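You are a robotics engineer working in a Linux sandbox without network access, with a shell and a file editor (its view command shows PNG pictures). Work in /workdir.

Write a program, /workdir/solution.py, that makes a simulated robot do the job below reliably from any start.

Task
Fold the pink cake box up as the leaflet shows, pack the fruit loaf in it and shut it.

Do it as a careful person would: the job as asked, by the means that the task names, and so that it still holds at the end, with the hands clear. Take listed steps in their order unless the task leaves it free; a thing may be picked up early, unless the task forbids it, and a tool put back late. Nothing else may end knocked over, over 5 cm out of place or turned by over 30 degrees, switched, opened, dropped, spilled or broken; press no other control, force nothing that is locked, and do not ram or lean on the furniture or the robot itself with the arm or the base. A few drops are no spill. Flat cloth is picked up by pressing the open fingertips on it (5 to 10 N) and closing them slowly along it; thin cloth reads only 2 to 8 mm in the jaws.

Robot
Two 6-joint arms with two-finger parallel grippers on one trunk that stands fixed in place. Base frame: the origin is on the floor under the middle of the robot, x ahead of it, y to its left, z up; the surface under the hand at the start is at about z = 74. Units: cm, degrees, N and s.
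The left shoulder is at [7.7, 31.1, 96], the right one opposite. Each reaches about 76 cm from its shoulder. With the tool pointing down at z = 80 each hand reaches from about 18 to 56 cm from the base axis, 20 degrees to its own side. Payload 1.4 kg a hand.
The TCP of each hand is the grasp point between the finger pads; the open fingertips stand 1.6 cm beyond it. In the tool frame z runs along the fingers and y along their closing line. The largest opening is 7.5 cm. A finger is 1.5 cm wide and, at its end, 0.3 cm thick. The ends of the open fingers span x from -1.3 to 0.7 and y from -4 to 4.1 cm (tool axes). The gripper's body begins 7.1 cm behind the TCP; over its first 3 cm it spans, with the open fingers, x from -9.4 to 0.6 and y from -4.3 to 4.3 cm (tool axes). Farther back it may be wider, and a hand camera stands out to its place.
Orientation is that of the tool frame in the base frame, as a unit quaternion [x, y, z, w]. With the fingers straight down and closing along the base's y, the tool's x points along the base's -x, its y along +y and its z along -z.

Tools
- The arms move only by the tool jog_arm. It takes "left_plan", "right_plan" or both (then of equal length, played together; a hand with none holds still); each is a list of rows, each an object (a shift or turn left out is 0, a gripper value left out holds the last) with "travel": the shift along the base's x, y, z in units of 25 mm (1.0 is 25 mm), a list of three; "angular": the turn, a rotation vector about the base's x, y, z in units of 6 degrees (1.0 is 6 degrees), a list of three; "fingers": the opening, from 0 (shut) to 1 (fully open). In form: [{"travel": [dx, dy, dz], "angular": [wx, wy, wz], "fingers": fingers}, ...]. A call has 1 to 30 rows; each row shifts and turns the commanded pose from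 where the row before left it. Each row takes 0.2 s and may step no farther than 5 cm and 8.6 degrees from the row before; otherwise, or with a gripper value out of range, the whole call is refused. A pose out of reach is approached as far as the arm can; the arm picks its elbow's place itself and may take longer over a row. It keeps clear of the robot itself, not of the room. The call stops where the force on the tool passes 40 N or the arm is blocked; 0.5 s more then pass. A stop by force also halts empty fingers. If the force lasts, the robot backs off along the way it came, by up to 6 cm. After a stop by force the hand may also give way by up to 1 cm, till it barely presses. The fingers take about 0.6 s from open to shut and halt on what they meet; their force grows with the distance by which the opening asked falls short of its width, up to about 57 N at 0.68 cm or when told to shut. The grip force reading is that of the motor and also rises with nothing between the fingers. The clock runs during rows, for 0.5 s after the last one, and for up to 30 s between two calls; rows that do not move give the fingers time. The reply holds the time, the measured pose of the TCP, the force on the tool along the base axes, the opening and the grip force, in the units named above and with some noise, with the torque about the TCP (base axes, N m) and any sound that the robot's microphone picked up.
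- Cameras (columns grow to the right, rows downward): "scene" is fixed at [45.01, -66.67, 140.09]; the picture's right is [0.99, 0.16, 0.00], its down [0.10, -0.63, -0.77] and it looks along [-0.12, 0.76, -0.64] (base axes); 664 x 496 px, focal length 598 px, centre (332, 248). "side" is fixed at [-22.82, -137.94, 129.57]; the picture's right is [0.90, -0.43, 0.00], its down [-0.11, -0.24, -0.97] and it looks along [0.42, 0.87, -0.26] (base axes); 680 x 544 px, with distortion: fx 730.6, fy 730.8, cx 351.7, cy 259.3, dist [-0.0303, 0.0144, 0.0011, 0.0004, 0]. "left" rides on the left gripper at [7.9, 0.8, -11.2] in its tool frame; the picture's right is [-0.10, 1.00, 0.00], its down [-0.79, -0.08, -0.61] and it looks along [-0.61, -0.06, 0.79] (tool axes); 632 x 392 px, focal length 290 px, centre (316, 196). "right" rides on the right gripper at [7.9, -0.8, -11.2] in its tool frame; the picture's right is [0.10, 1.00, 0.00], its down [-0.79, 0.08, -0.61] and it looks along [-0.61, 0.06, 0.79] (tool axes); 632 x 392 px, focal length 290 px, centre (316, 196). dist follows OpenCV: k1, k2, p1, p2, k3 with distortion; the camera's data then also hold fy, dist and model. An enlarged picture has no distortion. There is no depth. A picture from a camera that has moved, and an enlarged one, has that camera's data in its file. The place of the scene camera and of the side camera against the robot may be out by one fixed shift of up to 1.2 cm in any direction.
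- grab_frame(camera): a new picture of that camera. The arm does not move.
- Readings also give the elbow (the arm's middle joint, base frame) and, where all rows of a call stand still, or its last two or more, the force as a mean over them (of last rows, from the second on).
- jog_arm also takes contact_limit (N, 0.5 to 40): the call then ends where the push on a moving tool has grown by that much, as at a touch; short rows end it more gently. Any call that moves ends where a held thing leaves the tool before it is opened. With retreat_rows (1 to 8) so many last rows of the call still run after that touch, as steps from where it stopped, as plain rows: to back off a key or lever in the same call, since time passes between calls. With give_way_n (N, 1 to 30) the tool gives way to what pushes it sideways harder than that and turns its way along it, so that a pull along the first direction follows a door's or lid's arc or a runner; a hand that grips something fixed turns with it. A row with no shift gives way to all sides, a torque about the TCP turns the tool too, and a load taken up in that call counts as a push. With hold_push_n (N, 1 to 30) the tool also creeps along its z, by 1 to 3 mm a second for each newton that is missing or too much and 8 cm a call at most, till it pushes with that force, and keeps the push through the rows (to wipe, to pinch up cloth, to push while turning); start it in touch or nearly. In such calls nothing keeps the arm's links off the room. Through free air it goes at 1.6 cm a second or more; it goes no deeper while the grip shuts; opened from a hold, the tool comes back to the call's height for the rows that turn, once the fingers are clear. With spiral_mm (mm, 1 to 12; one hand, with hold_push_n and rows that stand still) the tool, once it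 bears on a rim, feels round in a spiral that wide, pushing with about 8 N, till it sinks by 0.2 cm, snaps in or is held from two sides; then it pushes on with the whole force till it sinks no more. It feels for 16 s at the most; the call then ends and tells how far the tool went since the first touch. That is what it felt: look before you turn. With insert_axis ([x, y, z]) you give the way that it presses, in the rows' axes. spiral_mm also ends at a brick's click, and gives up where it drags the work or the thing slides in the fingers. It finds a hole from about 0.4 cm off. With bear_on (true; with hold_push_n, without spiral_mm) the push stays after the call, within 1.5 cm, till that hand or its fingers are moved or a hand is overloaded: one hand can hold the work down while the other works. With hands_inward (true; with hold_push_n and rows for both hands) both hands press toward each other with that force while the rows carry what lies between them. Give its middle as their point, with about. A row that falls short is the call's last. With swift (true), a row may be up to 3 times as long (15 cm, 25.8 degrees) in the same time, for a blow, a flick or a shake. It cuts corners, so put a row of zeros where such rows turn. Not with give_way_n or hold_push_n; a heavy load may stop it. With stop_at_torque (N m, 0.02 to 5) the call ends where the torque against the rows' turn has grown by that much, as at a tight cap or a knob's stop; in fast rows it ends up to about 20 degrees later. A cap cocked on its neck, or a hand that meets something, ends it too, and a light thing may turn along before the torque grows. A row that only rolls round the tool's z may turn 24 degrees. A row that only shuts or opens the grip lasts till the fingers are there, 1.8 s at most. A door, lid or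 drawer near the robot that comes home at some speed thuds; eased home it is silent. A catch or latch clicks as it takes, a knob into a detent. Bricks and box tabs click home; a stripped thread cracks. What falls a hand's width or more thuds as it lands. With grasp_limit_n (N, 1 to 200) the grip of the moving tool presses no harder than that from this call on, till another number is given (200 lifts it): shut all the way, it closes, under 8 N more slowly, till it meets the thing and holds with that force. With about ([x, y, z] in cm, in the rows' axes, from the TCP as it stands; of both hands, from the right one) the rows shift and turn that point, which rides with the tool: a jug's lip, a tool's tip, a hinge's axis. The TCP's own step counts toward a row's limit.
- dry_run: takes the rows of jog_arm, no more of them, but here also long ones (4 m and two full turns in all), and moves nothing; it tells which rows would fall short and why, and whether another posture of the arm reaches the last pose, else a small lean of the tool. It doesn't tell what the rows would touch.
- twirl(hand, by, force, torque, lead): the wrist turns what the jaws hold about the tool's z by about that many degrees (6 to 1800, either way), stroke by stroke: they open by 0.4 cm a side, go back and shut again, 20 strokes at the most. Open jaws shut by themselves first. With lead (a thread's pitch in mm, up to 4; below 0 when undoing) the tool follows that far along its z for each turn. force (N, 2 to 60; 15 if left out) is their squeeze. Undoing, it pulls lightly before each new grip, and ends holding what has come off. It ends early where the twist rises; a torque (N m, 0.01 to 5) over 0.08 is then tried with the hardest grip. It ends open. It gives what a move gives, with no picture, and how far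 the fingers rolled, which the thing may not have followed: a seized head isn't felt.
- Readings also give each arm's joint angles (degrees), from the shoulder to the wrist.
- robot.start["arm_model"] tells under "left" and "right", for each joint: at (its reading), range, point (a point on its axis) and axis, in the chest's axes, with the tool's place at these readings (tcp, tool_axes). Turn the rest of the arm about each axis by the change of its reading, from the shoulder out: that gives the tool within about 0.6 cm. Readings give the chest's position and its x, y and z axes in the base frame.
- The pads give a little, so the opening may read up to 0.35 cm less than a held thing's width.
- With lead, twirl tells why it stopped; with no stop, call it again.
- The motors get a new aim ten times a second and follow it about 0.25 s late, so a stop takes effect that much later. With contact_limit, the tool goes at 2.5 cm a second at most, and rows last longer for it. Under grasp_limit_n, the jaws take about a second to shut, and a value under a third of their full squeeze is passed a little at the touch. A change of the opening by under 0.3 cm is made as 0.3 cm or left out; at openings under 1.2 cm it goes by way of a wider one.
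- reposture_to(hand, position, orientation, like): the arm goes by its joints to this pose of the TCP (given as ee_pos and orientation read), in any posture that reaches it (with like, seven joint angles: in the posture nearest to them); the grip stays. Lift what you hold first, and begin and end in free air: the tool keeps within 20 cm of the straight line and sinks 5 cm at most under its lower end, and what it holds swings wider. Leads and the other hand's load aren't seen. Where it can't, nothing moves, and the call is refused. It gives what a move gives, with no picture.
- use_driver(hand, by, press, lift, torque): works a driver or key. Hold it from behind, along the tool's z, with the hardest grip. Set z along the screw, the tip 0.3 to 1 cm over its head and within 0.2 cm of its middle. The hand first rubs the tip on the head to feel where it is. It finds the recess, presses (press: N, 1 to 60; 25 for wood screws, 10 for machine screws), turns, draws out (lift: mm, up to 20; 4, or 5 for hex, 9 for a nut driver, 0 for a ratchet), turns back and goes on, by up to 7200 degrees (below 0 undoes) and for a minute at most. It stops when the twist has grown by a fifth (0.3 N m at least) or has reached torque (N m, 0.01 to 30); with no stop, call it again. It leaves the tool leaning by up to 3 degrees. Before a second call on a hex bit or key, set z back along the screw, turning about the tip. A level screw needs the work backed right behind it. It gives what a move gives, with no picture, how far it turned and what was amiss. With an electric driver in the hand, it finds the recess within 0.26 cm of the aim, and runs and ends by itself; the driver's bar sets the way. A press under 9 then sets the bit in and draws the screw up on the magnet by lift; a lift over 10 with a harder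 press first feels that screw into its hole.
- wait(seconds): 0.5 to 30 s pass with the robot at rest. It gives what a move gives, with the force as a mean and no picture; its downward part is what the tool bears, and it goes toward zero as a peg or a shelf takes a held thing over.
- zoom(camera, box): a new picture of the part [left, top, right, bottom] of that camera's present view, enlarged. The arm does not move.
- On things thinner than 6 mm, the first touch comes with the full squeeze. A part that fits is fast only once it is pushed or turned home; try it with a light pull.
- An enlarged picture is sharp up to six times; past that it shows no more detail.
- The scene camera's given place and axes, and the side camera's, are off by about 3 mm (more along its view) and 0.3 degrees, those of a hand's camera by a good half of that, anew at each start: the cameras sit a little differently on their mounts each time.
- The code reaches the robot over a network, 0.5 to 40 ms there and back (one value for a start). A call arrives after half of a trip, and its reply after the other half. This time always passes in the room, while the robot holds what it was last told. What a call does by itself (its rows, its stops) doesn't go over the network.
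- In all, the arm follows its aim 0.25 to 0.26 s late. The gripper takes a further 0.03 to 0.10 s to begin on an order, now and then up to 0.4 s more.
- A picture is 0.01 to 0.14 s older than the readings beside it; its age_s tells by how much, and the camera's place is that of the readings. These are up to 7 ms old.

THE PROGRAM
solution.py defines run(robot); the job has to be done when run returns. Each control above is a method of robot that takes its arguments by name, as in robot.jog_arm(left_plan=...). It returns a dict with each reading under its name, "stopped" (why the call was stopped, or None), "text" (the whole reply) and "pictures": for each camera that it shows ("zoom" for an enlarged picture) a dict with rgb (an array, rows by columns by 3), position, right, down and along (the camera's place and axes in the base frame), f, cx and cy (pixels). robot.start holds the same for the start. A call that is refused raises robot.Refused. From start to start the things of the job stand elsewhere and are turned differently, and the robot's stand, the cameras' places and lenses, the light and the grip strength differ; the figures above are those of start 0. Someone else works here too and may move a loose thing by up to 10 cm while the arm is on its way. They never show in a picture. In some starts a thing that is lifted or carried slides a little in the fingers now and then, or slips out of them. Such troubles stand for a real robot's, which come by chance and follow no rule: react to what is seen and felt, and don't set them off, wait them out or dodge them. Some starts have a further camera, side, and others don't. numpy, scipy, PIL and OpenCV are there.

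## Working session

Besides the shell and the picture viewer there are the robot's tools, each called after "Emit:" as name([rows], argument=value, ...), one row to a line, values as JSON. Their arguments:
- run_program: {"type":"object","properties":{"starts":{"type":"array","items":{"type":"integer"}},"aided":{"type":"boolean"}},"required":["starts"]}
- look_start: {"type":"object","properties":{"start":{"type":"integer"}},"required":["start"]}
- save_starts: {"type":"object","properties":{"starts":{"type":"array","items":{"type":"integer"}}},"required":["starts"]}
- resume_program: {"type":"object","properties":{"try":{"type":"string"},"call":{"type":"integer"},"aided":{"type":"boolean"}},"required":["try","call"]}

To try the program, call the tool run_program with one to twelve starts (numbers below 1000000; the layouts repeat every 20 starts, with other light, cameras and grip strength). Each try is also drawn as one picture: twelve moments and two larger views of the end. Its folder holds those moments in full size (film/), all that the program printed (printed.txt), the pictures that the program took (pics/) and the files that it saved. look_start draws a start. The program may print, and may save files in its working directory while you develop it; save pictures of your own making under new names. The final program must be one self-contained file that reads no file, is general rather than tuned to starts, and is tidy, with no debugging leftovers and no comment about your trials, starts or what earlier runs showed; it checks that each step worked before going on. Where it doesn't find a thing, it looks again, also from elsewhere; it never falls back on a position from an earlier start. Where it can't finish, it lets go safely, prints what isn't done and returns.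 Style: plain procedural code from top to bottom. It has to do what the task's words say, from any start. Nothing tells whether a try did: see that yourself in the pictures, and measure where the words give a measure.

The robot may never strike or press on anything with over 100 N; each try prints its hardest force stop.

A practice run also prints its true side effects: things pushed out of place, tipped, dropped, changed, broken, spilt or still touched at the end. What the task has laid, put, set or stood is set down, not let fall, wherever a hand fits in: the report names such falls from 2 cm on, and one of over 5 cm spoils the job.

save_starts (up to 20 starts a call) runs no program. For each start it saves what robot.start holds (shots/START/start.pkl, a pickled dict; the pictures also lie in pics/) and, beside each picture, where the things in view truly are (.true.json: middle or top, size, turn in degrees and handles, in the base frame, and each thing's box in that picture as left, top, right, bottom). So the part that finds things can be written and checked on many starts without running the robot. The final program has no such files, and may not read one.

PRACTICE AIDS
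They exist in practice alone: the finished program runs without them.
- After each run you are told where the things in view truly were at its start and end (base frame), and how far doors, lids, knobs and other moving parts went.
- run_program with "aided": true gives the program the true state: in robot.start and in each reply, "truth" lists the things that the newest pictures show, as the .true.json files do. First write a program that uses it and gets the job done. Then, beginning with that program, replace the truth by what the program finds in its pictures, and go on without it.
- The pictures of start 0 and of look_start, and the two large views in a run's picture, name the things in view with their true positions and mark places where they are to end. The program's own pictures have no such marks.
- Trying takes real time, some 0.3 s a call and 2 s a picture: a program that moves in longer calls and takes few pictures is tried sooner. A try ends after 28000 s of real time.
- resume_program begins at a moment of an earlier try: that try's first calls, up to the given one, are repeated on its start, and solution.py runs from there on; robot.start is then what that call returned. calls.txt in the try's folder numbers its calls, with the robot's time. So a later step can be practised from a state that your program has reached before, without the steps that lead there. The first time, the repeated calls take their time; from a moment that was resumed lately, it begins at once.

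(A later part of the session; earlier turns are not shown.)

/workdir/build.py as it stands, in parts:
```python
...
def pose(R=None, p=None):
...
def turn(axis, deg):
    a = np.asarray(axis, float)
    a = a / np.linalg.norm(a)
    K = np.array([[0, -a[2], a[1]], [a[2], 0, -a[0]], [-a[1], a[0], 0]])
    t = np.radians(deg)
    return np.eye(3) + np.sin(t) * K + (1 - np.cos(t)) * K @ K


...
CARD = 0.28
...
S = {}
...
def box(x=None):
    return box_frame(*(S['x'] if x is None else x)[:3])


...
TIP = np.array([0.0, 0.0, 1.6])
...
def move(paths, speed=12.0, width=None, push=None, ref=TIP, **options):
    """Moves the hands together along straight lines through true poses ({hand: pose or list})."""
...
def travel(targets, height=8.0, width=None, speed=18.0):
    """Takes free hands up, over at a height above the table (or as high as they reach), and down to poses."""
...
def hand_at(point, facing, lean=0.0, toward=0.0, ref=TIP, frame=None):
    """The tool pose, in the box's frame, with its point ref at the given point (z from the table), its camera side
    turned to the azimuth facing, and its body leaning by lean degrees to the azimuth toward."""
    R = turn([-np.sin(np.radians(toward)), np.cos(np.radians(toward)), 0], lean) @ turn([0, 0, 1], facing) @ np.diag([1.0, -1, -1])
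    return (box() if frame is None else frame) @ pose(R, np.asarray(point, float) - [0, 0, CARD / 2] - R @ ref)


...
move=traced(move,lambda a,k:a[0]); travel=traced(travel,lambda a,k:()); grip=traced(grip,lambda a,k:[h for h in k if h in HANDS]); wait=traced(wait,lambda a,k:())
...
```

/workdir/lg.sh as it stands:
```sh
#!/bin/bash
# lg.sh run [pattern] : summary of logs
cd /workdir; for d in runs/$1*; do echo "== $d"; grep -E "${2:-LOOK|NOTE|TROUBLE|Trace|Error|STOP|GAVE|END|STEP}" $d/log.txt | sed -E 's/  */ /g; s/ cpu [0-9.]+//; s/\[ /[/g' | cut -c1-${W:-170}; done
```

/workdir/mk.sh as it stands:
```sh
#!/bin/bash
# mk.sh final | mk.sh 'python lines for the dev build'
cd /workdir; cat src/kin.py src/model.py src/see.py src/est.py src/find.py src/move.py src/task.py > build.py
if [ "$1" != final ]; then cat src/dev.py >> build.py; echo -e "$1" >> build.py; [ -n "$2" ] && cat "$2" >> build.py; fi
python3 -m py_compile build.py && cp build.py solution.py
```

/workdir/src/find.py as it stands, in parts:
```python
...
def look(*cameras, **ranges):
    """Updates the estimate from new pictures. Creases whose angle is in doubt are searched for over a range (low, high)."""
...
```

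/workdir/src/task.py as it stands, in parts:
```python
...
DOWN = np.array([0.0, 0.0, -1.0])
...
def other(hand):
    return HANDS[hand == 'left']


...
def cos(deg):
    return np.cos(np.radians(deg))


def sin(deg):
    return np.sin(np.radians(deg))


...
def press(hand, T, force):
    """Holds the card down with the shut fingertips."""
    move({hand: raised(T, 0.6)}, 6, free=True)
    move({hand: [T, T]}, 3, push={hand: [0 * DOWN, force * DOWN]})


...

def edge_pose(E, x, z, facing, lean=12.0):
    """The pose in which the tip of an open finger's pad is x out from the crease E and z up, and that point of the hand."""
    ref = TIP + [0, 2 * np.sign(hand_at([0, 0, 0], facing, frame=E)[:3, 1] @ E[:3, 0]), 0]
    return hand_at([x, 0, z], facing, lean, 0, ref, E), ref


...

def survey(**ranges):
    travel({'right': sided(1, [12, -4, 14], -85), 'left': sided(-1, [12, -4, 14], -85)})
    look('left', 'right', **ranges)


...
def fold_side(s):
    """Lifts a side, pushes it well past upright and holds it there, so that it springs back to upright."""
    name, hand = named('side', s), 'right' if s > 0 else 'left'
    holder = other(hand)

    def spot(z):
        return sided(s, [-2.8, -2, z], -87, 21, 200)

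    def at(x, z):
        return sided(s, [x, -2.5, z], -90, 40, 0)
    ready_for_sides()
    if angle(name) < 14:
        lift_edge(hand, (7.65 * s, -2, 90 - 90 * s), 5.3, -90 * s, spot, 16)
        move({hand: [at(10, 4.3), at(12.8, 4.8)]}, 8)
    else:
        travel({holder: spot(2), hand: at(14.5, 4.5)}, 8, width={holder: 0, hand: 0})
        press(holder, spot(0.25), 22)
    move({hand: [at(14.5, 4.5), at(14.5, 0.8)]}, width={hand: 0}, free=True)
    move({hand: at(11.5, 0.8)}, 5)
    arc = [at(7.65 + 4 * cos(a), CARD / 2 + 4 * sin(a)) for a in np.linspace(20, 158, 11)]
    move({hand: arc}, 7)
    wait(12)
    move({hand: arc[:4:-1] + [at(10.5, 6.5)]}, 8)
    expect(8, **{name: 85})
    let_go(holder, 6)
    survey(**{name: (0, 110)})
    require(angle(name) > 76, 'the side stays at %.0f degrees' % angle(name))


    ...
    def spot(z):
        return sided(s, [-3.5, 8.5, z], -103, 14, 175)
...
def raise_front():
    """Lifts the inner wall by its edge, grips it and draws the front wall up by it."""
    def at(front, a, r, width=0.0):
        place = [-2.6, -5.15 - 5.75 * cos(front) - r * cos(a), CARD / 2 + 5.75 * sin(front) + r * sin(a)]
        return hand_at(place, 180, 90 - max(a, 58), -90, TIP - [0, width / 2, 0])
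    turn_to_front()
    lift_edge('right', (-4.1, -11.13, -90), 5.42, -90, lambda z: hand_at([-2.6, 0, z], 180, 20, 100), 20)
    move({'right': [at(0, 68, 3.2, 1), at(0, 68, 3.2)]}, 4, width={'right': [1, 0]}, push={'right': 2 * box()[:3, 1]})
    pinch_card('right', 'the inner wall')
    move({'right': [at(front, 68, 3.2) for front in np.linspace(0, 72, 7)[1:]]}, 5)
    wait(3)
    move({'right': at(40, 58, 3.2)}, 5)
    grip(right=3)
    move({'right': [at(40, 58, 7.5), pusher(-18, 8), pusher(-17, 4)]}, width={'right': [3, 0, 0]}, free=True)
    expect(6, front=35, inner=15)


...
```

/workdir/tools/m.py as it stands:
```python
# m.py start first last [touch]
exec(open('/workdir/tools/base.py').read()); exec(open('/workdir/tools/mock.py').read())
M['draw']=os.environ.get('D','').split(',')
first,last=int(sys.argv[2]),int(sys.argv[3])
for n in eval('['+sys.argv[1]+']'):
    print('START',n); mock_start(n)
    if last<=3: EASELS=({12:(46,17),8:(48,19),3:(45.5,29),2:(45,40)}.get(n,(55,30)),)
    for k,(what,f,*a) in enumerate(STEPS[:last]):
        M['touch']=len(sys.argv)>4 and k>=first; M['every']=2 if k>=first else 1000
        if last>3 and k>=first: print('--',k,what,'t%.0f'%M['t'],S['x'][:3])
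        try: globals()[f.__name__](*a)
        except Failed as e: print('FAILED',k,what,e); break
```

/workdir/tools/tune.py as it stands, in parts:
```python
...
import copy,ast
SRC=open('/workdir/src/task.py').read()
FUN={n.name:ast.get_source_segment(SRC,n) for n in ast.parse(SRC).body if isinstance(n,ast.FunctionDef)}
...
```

Emit:
run_program(starts=[5,7,12], aided=true)

```text
start 5: the program ran to its end; ended at 123 s after 71 calls; force stops 0; side effects: none; picture: runs/062_start5/film.png
truly, at the start (base frame, cm): pink cake box middle [46.1, 16.9, 74.1], turned -83.0 degrees; fruit loaf middle [52.4, -9.3, 75.5], turned -76.0 degrees; pink cake box inside top [46.2, 16.9, 74.3], turned -83.0 degrees; pink cake box wall top middle [35.3, 15.6, 74.1], turned to -0.0 degrees (shut 90.0, open 0.0); pink cake box inner wall middle [32.4, 15.3, 74.1], turned to 0.0 degrees (shut 90.0, open 0.0); pink cake box front wall middle [38.3, 16.0, 74.1], turned to -0.0 degrees (shut 90.0, open 0.0); pink cake box left front ear middle [37.2, 26.2, 74.1], turned to -0.0 degrees (shut 90.0, open 0.0); pink cake box left side middle [44.9, 27.1, 74.1], turned to -0.0 degrees (shut 90.0, open 0.0); pink cake box right front ear middle [39.6, 5.8, 74.1], turned to -0.0 degrees (shut 90.0, open 0.0); pink cake box right side middle [47.3, 6.7, 74.1], turned to -0.0 degrees (shut 90.0, open 0.0); pink cake box back wall middle [53.9, 17.8, 74.1], turned to -0.0 degrees (shut 90.0, open 0.0); pink cake box left back ear middle [52.6, 28.0, 74.1], turned to 0.0 degrees (shut 90.0, open 0.0); pink cake box right back ear middle [55.0, 7.6, 74.1], turned to 0.0 degrees (shut 90.0, open 0.0); pink cake box lid middle [61.1, 18.7, 74.1], turned to -0.0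 degrees (shut 90.0, open 0.0); pink cake box left lid wing middle [60.3, 27.6, 74.1], turned to 0.0 degrees (shut 90.0, open 0.0); pink cake box right lid wing middle [62.4, 9.8, 74.1], turned to 0.0 degrees (shut 90.0, open 0.0)
truly, at the end (base frame, cm): pink cake box middle [39.6, 0.4, 74.2], turned -91.0 degrees; fruit loaf middle [49.5, -25.1, 75.5], turned 180.0 degrees; pink cake box inside top [39.7, 0.4, 74.3], turned -91.0 degrees; pink cake box left front ear middle [32.0, 10.8, 74.2], turned to 0.0 degrees (shut 90.0, open 0.0); pink cake box right front ear middle [31.6, -9.8, 74.2], turned to 0.0 degrees (shut 90.0, open 0.0); pink cake box left side middle [39.7, 10.7, 74.2], turned to 0.0 degrees (shut 90.0, open 0.0); pink cake box right side middle [39.4, -9.9, 74.2], turned to 0.1 degrees (shut 90.0, open 0.0); pink cake box left back ear middle [47.5, 10.6, 74.2], turned to 0.0 degrees (shut 90.0, open 0.0); pink cake box front wall middle [31.7, 0.5, 74.2], turned to 0.0 degrees (shut 90.0, open 0.0); pink cake box right back ear middle [47.1, -10.0, 74.2], turned to 0.1 degrees (shut 90.0, open 0.0); pink cake box wall top middle [28.7, 0.6, 74.2], turned to -0.0 degrees (shut 90.0, open 0.0); pink cake box inner wall middle [25.8, 0.6, 74.2], turned to -0.0 degrees (shut 90.0, open 0.0); pink cake box back wall middle [47.4, 0.3, 74.2], turned to 0.0 degrees (shut 90.0, open 0.0); pink cake box left lid wing middle [55.1, 9.1, 74.2], turned to 0.0 degrees (shut 90.0, open 0.0); pink cake box right lid wing middle [54.8, -8.9, 74.2], turned to 0.0 degrees (shut 90.0, open 0.0); pink cake box lid middle [54.7, 0.1, 74.2], turned to -0.0 degrees (shut 90.0, open 0.0)
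truly, parts that move: pink cake box wall top turns from 90 (shut) to 0 (open) degrees: -0 at the start, -0 to -0 on the way, -0 at the end; pink cake box inner wall turns from 90 (shut) to 0 (open) degrees: 0 at the start, 0 to 0 on the way, -0 at the end; pink cake box front wall turns from 90 (shut) to 0 (open) degrees: -0 at the start, -0 to -0 on the way, 0 at the end; pink cake box left front ear turns from 90 (shut) to 0 (open) degrees: -0 at the start, -0 to -0 on the way, 0 at the end; pink cake box left side turns from 90 (shut) to 0 (open) degrees: -0 at the start, -0 to 0.1 on the way, 0 at the end; pink cake box right front ear turns from 90 (shut) to 0 (open) degrees: -0 at the start, -0 to -0 on the way, 0 at the end; pink cake box right side turns from 90 (shut) to 0 (open) degrees: -0 at the start, -0 to 0.1 on the way, 0.1 at the end; pink cake box back wall turns from 90 (shut) to 0 (open) degrees: -0 at the start, -0 to -0 on the way, 0 at the end

start 7: the program ran to its end; ended at 93 s after 57 calls; force stops 0; side effects: none; picture: runs/062_start7/film.png
truly, at the start (base frame, cm): pink cake box middle [41.9, 6.2, 74.1], turned -88.0 degrees; fruit loaf middle [43.1, -11.9, 75.5], turned 178.0 degrees; pink cake box inside top [42.0, 6.2, 74.3], turned -88.0 degrees; pink cake box left front ear middle [33.7, 16.1, 74.1], turned to -0.0 degrees (shut 90.0, open 0.0); pink cake box wall top middle [31.1, 5.7, 74.1], turned to -0.0 degrees (shut 90.0, open 0.0); pink cake box inner wall middle [28.1, 5.6, 74.1], turned to 0.0 degrees (shut 90.0, open 0.0); pink cake box front wall middle [34.0, 5.8, 74.1], turned to -0.0 degrees (shut 90.0, open 0.0); pink cake box right front ear middle [34.6, -4.5, 74.1], turned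 to -0.0 degrees (shut 90.0, open 0.0); pink cake box left side middle [41.4, 16.5, 74.1], turned to -0.0 degrees (shut 90.0, open 0.0); pink cake box right side middle [42.3, -4.1, 74.1], turned to -0.0 degrees (shut 90.0, open 0.0); pink cake box left back ear middle [49.2, 16.8, 74.1], turned to 0.0 degrees (shut 90.0, open 0.0); pink cake box back wall middle [49.7, 6.5, 74.1], turned to -0.0 degrees (shut 90.0, open 0.0); pink cake box right back ear middle [50.1, -3.8, 74.1], turned to 0.0 degrees (shut 90.0, open 0.0); pink cake box left lid wing middle [56.8, 15.8, 74.1], turned to 0.0 degrees (shut 90.0, open 0.0); pink cake box lid middle [57.0, 6.8, 74.1], turned to -0.0 degrees (shut 90.0, open 0.0); pink cake box right lid wing middle [57.6, -2.2, 74.1], turned to 0.0 degrees (shut 90.0, open 0.0)
truly, at the end (base frame, cm): pink cake box middle [40.1, 0.4, 74.2], turned -92.0 degrees; fruit loaf middle [49.6, -26.1, 75.5], turned 180.0 degrees; pink cake box inside top [40.3, 0.4, 74.3], turned -92.0 degrees; pink cake box left front ear middle [32.7, 10.9, 74.2], turned to 0.1 degrees (shut 90.0, open 0.0); pink cake box left side middle [40.4, 10.7, 74.2], turned to 0.0 degrees (shut 90.0, open 0.0); pink cake box right front ear middle [32.1, -9.7, 74.2], turned to 0.0 degrees (shut 90.0, open 0.0); pink cake box right side middle [39.8, -9.9, 74.2], turned to 1.5 degrees (shut 90.0, open 0.0); pink cake box left back ear middle [48.2, 10.4, 74.2], turned to 0.2 degrees (shut 90.0, open 0.0); pink cake box front wall middle [32.3, 0.6, 74.2], turned to 0.0 degrees (shut 90.0, open 0.0); pink cake box right back ear middle [47.6, -10.1, 74.2], turned to 0.1 degrees (shut 90.0, open 0.0); pink cake box wall top middle [29.3, 0.7, 74.2], turned to -0.0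 degrees (shut 90.0, open 0.0); pink cake box inner wall middle [26.4, 0.8, 74.2], turned to -0.0 degrees (shut 90.0, open 0.0); pink cake box back wall middle [48.0, 0.1, 74.2], turned to 0.0 degrees (shut 90.0, open 0.0); pink cake box left lid wing middle [55.7, 8.9, 74.2], turned to 0.0 degrees (shut 90.0, open 0.0); pink cake box right lid wing middle [55.2, -9.1, 74.2], turned to 0.0 degrees (shut 90.0, open 0.0); pink cake box lid middle [55.3, -0.1, 74.2], turned to -0.0 degrees (shut 90.0, open 0.0)
truly, parts that move: pink cake box left front ear turns from 90 (shut) to 0 (open) degrees: -0 at the start, -0 to 0.1 on the way, 0.1 at the end; pink cake box wall top turns from 90 (shut) to 0 (open) degrees: -0 at the start, -0 to -0 on the way, -0 at the end; pink cake box inner wall turns from 90 (shut) to 0 (open) degrees: 0 at the start, 0 to 0 on the way, -0 at the end; pink cake box front wall turns from 90 (shut) to 0 (open) degrees: -0 at the start, -0 to -0 on the way, 0 at the end; pink cake box right front ear turns from 90 (shut) to 0 (open) degrees: -0 at the start, -0 to -0 on the way, 0 at the end; pink cake box left side turns from 90 (shut) to 0 (open) degrees: -0 at the start, -0 to -0 on the way, 0 at the end; pink cake box right side turns from 90 (shut) to 0 (open) degrees: -0 at the start, -0.1 to 1.5 on the way, 1.5 at the end; pink cake box left back ear turns from 90 (shut) to 0 (open) degrees: 0 at the start, 0 to 0.2 on the way, 0.2 at the end

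start 12: the program ran to its end; ended at 134 s after 81 calls; force stops 0; side effects: none; picture: runs/062_start12/film.png
truly, at the start (base frame, cm): pink cake box middle [33.1, 9.8, 74.1], turned -123.0 degrees; fruit loaf middle [35.7, -21.8, 75.5], turned -139.0 degrees; pink cake box inside top [33.2, 9.7, 74.3], turned -123.0 degrees; pink cake box front wall middle [26.5, 14.0, 74.1], turned to -0.0 degrees (shut 90.0, open 0.0); pink cake box wall top middle [24.0, 15.6, 74.1], turned to -0.0 degrees (shut 90.0, open 0.0); pink cake box left side middle [38.7, 18.4, 74.1], turned to -0.0 degrees (shut 90.0, open 0.0); pink cake box left front ear middle [32.2, 22.6, 74.1], turned to -0.0 degrees (shut 90.0, open 0.0); pink cake box back wall middle [39.7, 5.5, 74.1], turned to -0.0 degrees (shut 90.0, open 0.0); pink cake box inner wall middle [21.5, 17.2, 74.1], turned to -0.0 degrees (shut 90.0, open 0.0); pink cake box right side middle [27.5, 1.1, 74.1], turned to -0.0 degrees (shut 90.0, open 0.0); pink cake box right front ear middle [21.0, 5.3, 74.1], turned to -0.0 degrees (shut 90.0, open 0.0); pink cake box left back ear middle [45.2, 14.2, 74.1], turned to 0.0 degrees (shut 90.0, open 0.0); pink cake box right lid wing middle [41.1, -6.1, 74.1], turned to 0.0 degrees (shut 90.0, open 0.0); pink cake box right back ear middle [34.0, -3.1, 74.1], turned to 0.0 degrees (shut 90.0, open 0.0); pink cake box lid middle [45.8, 1.6, 74.1], turned to -0.0 degrees (shut 90.0, open 0.0); pink cake box left lid wing middle [50.9, 9.0, 74.1], turned to 0.0 degrees (shut 90.0, open 0.0)
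truly, at the end (base frame, cm): pink cake box middle [39.8, 0.1, 74.2], turned -91.0 degrees; fruit loaf middle [50.3, -25.2, 75.5], turned -180.0 degrees; pink cake box inside top [39.9, 0.1, 74.3], turned -91.0 degrees; pink cake box left front ear middle [32.2, 10.5, 74.2], turned to 0.0 degrees (shut 90.0, open 0.0); pink cake box right front ear middle [31.9, -10.1, 74.3], turned to 0.1 degrees (shut 90.0, open 0.0); pink cake box left side middle [39.9, 10.4, 74.2], turned to 0.0 degrees (shut 90.0, open 0.0); pink cake box right side middle [39.6, -10.2, 74.3], turned to 2.4 degrees (shut 90.0, open 0.0); pink cake box left back ear middle [47.7, 10.3, 74.2], turned to 0.2 degrees (shut 90.0, open 0.0); pink cake box right back ear middle [47.4, -10.3, 74.3], turned to 0.0 degrees (shut 90.0, open 0.0); pink cake box front wall middle [31.9, 0.2, 74.2], turned to 0.1 degrees (shut 90.0, open 0.0); pink cake box wall top middle [29.0, 0.2, 74.2], turned to -0.0 degrees (shut 90.0, open 0.0); pink cake box inner wall middle [26.0, 0.3, 74.2], turned to -0.0 degrees (shut 90.0, open 0.0); pink cake box back wall middle [47.6, 0.0, 74.2], turned to 0.0 degrees (shut 90.0, open 0.0); pink cake box left lid wing middle [55.3, 8.9, 74.2], turned to 0.0 degrees (shut 90.0, open 0.0); pink cake box right lid wing middle [55.0, -9.1, 74.2], turned to 0.0 degrees (shut 90.0, open 0.0); pink cake box lid middle [54.9, -0.1, 74.2], turned to -0.0 degrees (shut 90.0, open 0.0)
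truly, parts that move: pink cake box front wall turns from 90 (shut) to 0 (open) degrees: -0 at the start, -0 to 0.1 on the way, 0.1 at the end; pink cake box wall top turns from 90 (shut) to 0 (open) degrees: -0 at the start, -0 to -0 on the way, -0 at the end; pink cake box left side turns from 90 (shut) to 0 (open) degrees: -0 at the start, -0 to 0.1 on the way, 0 at the end; pink cake box left front ear turns from 90 (shut) to 0 (open) degrees: -0 at the start, -0 to -0 on the way, 0 at the end; pink cake box back wall turns from 90 (shut) to 0 (open) degrees: -0 at the start, -0 to -0 on the way, 0 at the end; pink cake box inner wall turns from 90 (shut) to 0 (open) degrees: -0 at the start, -0 to -0 on the way, -0 at the end; pink cake box right side turns from 90 (shut) to 0 (open) degrees: -0 at the start, -0 to 2.4 on the way, 2.4 at the end; pink cake box right front ear turns from 90 (shut) to 0 (open) degrees: -0 at the start, -0 to 0.1 on the way, 0.1 at the end
```

```bash
cd /workdir; for d in runs/062*; do echo $d; sed -n '/STEP 3/,$p' $d/log.txt | grep -E "lift_edge|press|NOTE|TROUBLE" | cut -c1-210; done; grep -E "lift_edge|press" runs/061_start5/log.txt | head -9 | cut -c1-210
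```

```text
runs/062_start12
 t lift_edge:1009 #59 t91 
LOOK 22 lift_edge:1010 #61 agree 211/213 243/247 err [-0.6  0.1  0.2]  cpu 0.3
 m lift_edge:1011 #62 t93 | l tip [-3.3 -2.1 1.8] off [-0.5 -0.1 -0.2] F [0. -0. 2.] w 0.00 | r tip [11.6 -2.4 2.2] off [0. -0.4 -0.2] F [0. 0. 2.] w 4.00
 m press:874 #63 t94 | l tip [-3.3 -2.2 0.6] off [-0.5 -0.2 -0.2] F [0. -0. 2.] w 0.00
 m press:875 #64 t96 | l tip [-3.5 -2.9 -0.1] off [-0.7 -0.9 -0.4] F [1. 0. 24.] w 0.00
 m lift_edge:1014 #65 t98 | r tip [11.7 -2.4 0.5] off [0. -0.4 0.1] F [2. 0. 9.] w 4.00
 m lift_edge:1015 #66 t99 | r tip [10.3 -2.1 0.7] off [-0.7 -0.1 0.3] F [19. -5. 6.] w 4.11 | l tip [-3. -2.5 0.1] off [-0.2 -0.5 -0.1] F [-9. -1. 25.] w 0.00
 m lift_edge:1023 #67 t105 sideR 2 | r tip [5.4 -1.7 5. ] off [-1.7 0.3 1.1] F [3. -4. 1.] w 4.00 | l tip [-3.4 -2.7 -0. ] off [-0.6 -0.7 -0.3] F [-1. -1. 23.] w 0.00
TROUBLE fold_side (1,) the side stays at 3 degrees #78
runs/062_start5
 t lift_edge:1009 #49 t79 
LOOK 18 lift_edge:1010 #51 agree 213/214 251/251 err [ 0.3 -0.  -0.3]  cpu 0.2
 m lift_edge:1011 #52 t81 | l tip [-3.1 -2.1 2. ] off [-0.3 -0.1 -0. ] F [1. 0. 2.] w 0.00 | r tip [11.7 -2.2 2.6] off [0. -0.2 0.2] F [1. 0. 2.] w 4.00
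 m press:874 #53 t82 | l tip [-3.1 -2.2 0.9] off [-0.3 -0.2 0. ] F [1. 1. 2.] w 0.00
 m press:875 #54 t84 | l tip [-3.5 -2.6 0.1] off [-0.7 -0.6 -0.2] F [-1. -0. 26.] w 0.00
 m lift_edge:1014 #55 t86 | r tip [11.7 -2. 0.5] off [0.1 -0. 0.1] F [0. 1. 10.] w 4.00
 m lift_edge:1015 #56 t88 | r tip [10.3 -2. 0.8] off [-0.7 -0. 0.3] F [18. -4. 7.] w 4.13 | l tip [-2.9 -2.4 0.3] off [-0.1 -0.4 0.1] F [-9. -2. 26.] w 0.00
 m lift_edge:1023 #57 t93 | r tip [5.4 -2.1 4.6] off [-1.7 -0.1 0.8] F [3. -5. 1.] w 4.00 | l tip [-3.3 -2.3 0.2] off [-0.5 -0.3 -0. ] F [-2. -2. 26.] w 0.00
TROUBLE fold_side (1,) the side stays at 0 degrees #68
runs/062_start7
 t lift_edge:1009 #35 t50 
LOOK 14 lift_edge:1010 #37 agree 239/240 258/260 err [0.1 0.3 0.3]  cpu 0.2
 m lift_edge:1011 #38 t52 | l tip [-3. -2. 1.8] off [-0.2 0. -0.2] F [1. 0. 3.] w 0.00 | r tip [11.7 -2.2 2.1] off [0.1 -0.2 -0.3] F [-0. 1. 1.] w 3.99
 m press:874 #39 t52 | l tip [-3. -1.9 0.7] off [-0.2 0.1 -0.1] F [0. -0. 2.] w 0.00
 m press:875 #40 t54 | l tip [-3.4 -2.3 0. ] off [-0.6 -0.3 -0.2] F [-0. 1. 26.] w 0.00
 m lift_edge:1014 #41 t56 | r tip [11.8 -2.3 0.5] off [0.2 -0.3 0.1] F [0. -0. 12.] w 3.98
 m lift_edge:1015 #42 t58 | r tip [10.2 -2.2 0.7] off [-0.8 -0.2 0.3] F [20. -6. 6.] w 4.12 | l tip [-2.9 -2.1 0.2] off [-0.1 -0.1 -0. ] F [-11. -4. 25.] w 0.00
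 m lift_edge:1023 #43 t64 | r tip [5.4 -1.7 4.8] off [-1.7 0.3 1. ] F [2. -5. 1.] w 3.99 | l tip [-3.3 -2.2 0.1] off [-0.5 -0.2 -0.2] F [0. -1. 24.] w 0.00
TROUBLE fold_side (1,) the side stays at 2 degrees #54
 t lift_edge:1007 #49 t79 
LOOK 18 lift_edge:1008 #51 agree 215/254 236/267 err [ 0.1 -0.1 -0.5]  cpu 0.2
 m lift_edge:1009 #52 t80 | l tip [-3.3 -2.1 1.9] off [-0.5 -0.1 -0.1] F [-1. 1. 3.] w 0.00 | r tip [11.7 -2.1 2.4] off [0. -0.1 -0.1] F [-0. 0. 2.] w 3.97
 m press:872 #53 t81 | l tip [-3.3 -2.2 0.7] off [-0.5 -0.2 -0.2] F [1. -0. 2.] w 0.00
 m press:873 #54 t84 | l tip [-3.6 -2.4 0. ] off [-0.8 -0.4 -0.2] F [-2. -2. 27.] w 0.00
 m lift_edge:1012 #55 t85 | r tip [11.8 -2.2 0.6] off [0.2 -0.2 0.1] F [1. -0. 10.] w 3.97
 m lift_edge:1013 #56 t87 | r tip [10.3 -2.2 0.9] off [-0.7 -0.2 0.3] F [17. -5. 8.] w 4.10 | l tip [-3.1 -2.3 0.3] off [-0.3 -0.3 0.1] F [-10. -1. 27.] w 0.00
 m lift_edge:1020 #57 t90 sideR 34 | r tip [9.6 -2.2 3.7] off [1.7 -0.2 -1.8] F [11. -2. 2.] w 4.06
 m lift_edge:1021 #58 t92 sideR 12 | r tip [13. -2.1 5.2] off [0.2 -0.1 0. ] F [-2. 5. -1.] w 3.97 | l tip [-3.6 -2.5 0.1] off [-0.8 -0.5 -0.1] F [-1. -1. 26.] w 0.00
```

```bash
cd /workdir
python3 - <<'EOF'
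s=open('src/task.py').read()
a=s.index("def edge_pose(");b=s.index("def survey(")
s=s[:a]+'''def edge_pose(E, x, z, facing):
    """The pose in which the tip of an open finger's pad is x out from the crease E and z up, and that point of the hand."""
    ref = TIP + [0, 2 * np.sign(hand_at([0, 0, 0], facing, frame=E)[:3, 1] @ E[:3, 0]), 0]
    return hand_at([x, 0, z], facing, 15, 0, ref, E), ref


def lift_edge(hand, crease, length, facing, spot, force):
    """Breaks a flat panel's crease (x, y, the panel's azimuth): a pad bears on its cut edge and carries it up by friction,
    while the other hand holds the card down at the pose spot(z)."""
    holder = other(hand)

    def frame():
        return box() @ pose(turn([0, 0, 1], crease[2]), [*crease[:2], 0])

    def at(x, z):
        return edge_pose(frame(), x, z, facing)[0]
    travel({holder: spot(7), hand: at(length + 0.65, 7)}, 8, width={holder: 0, hand: 4})
    look('left', 'right')
    move({holder: spot(2), hand: at(length + 0.65, 2)}, 8, free=True)
    press(holder, spot(0.25), force + 5)
    out, ref, held = frame()[:3, 0], edge_pose(frame(), 0, 0, facing)[1], S['push'][holder]
    move({hand: [at(length + 0.65, 0)] * 2}, 3, push={hand: [0 * DOWN, 4 * DOWN]}, ref=ref)
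    move({hand: at(length, 0), holder: S['aim'][holder]}, 1,
         push={hand: 3 * DOWN - force * out, holder: held + force / 2.2 * out}, ref=ref)
    path, forces = [], []
    for a in np.linspace(0, 60, 11)[1:]:
        along, normal = cos(a) * out - sin(a) * DOWN, -sin(a) * out - cos(a) * DOWN
        path.append(at(length * cos(a) + 0.1 * sin(a), CARD / 2 + length * sin(a) - 0.1 * cos(a)))
        forces.append(-np.interp(a, [24, 60], [force, 11]) * along + np.interp(a, [0, 12, 30], [0, 2.6, 5]) * normal)
    move({hand: path}, 3, push={hand: forces}, ref=ref, rest=10)
    move({hand: [at(length, length), at(length + 1.8, 4.7)], holder: [S['aim'][holder]] * 2}, push={holder: held}, ref=ref)


'''+s[b:]
s=s.replace("""        move({hand: [at(10, 4.3), at(12.8, 4.8)]}, 8)
""","")
s=s.replace("""    move({hand: [at(14.5, 4.5), at(14.5, 0.8)]}, width={hand: 0}, free=True)
    move({hand: at(11.5, 0.8)}, 5)
""","""    move({hand: [at(14.5, 4.5), at(14.5, 0.8)]}, width={hand: 0}, free=True)
    move({hand: [at(14, 0.3), at(12, 0.3)]}, 4, push={hand: 2 * DOWN})
""")
s=s.replace("""    move({'right': [at(0, 68, 3.2, 1), at(0, 68, 3.2)]}, 4, width={'right': [1, 0]}, push={'right': 2 * box()[:3, 1]})
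""","""    move({'right': [at(0, 30, 9, 4), at(0, 5, 7.5, 4)]}, 8, free=True)
    move({'right': [at(0, 1, 7, 4), at(0, 1, 4.4, 4)]}, 4, push={'right': 2 * DOWN})
    move({'right': [at(0, 30, 3.6, 4), at(0, 55, 3.3, 3), at(0, 68, 3.2, 1), at(0, 68, 3.2)]}, 4,
         width={'right': [4, 3, 1, 0]}, push={'right': 2 * box()[:3, 1]})
""")
open('src/task.py','w').write(s)
EOF
python3 tools/m.py 17 0 8 | tail -12;  ./mk.sh "DEV.update(retry=False)"
```

```text
START 17
-- 0 find the blank t0 [  37.4    1.9 -100. ]
-- 1 put the loaf aside t0 [  37.4    1.9 -100. ]
-- 2 place the blank t12 [  37.4    1.9 -100. ]
-- 3 fold the right side up t29 [ 39.5   0.  -90. ]
 lift_edge:1022        t45 Chands 3.3 rail/f+1;  
-- 4 fold the left side up t74 [ 39.5   0.  -90. ]
-- 5 turn the right front ear in t118 [ 39.5   0.  -90. ]
-- 6 turn the left front ear in t157 [ 39.5   0.  -90. ]
-- 7 fold and lock the front wall t196 [ 39.5   0.  -90. ]
 slide_held:945        t206 easel -0.0 box;  
```

```bash
cd /workdir && ls && wc -l src/*.py && ls runs | tail -8
```

```text
__pycache__
build.py
lg.sh
mk.sh
mm.sh
old
pics
runs
sh.sh
shots
show.sh
solution.py
src
start0
tools
v
  118 src/dev.py
  175 src/est.py
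  138 src/find.py
   80 src/kin.py
   92 src/model.py
  222 src/move.py
  103 src/see.py
  676 src/task.py
 1604 total
060_start12
060_start13
060_start8
061_start12
061_start5
062_start12
062_start5
062_start7
```

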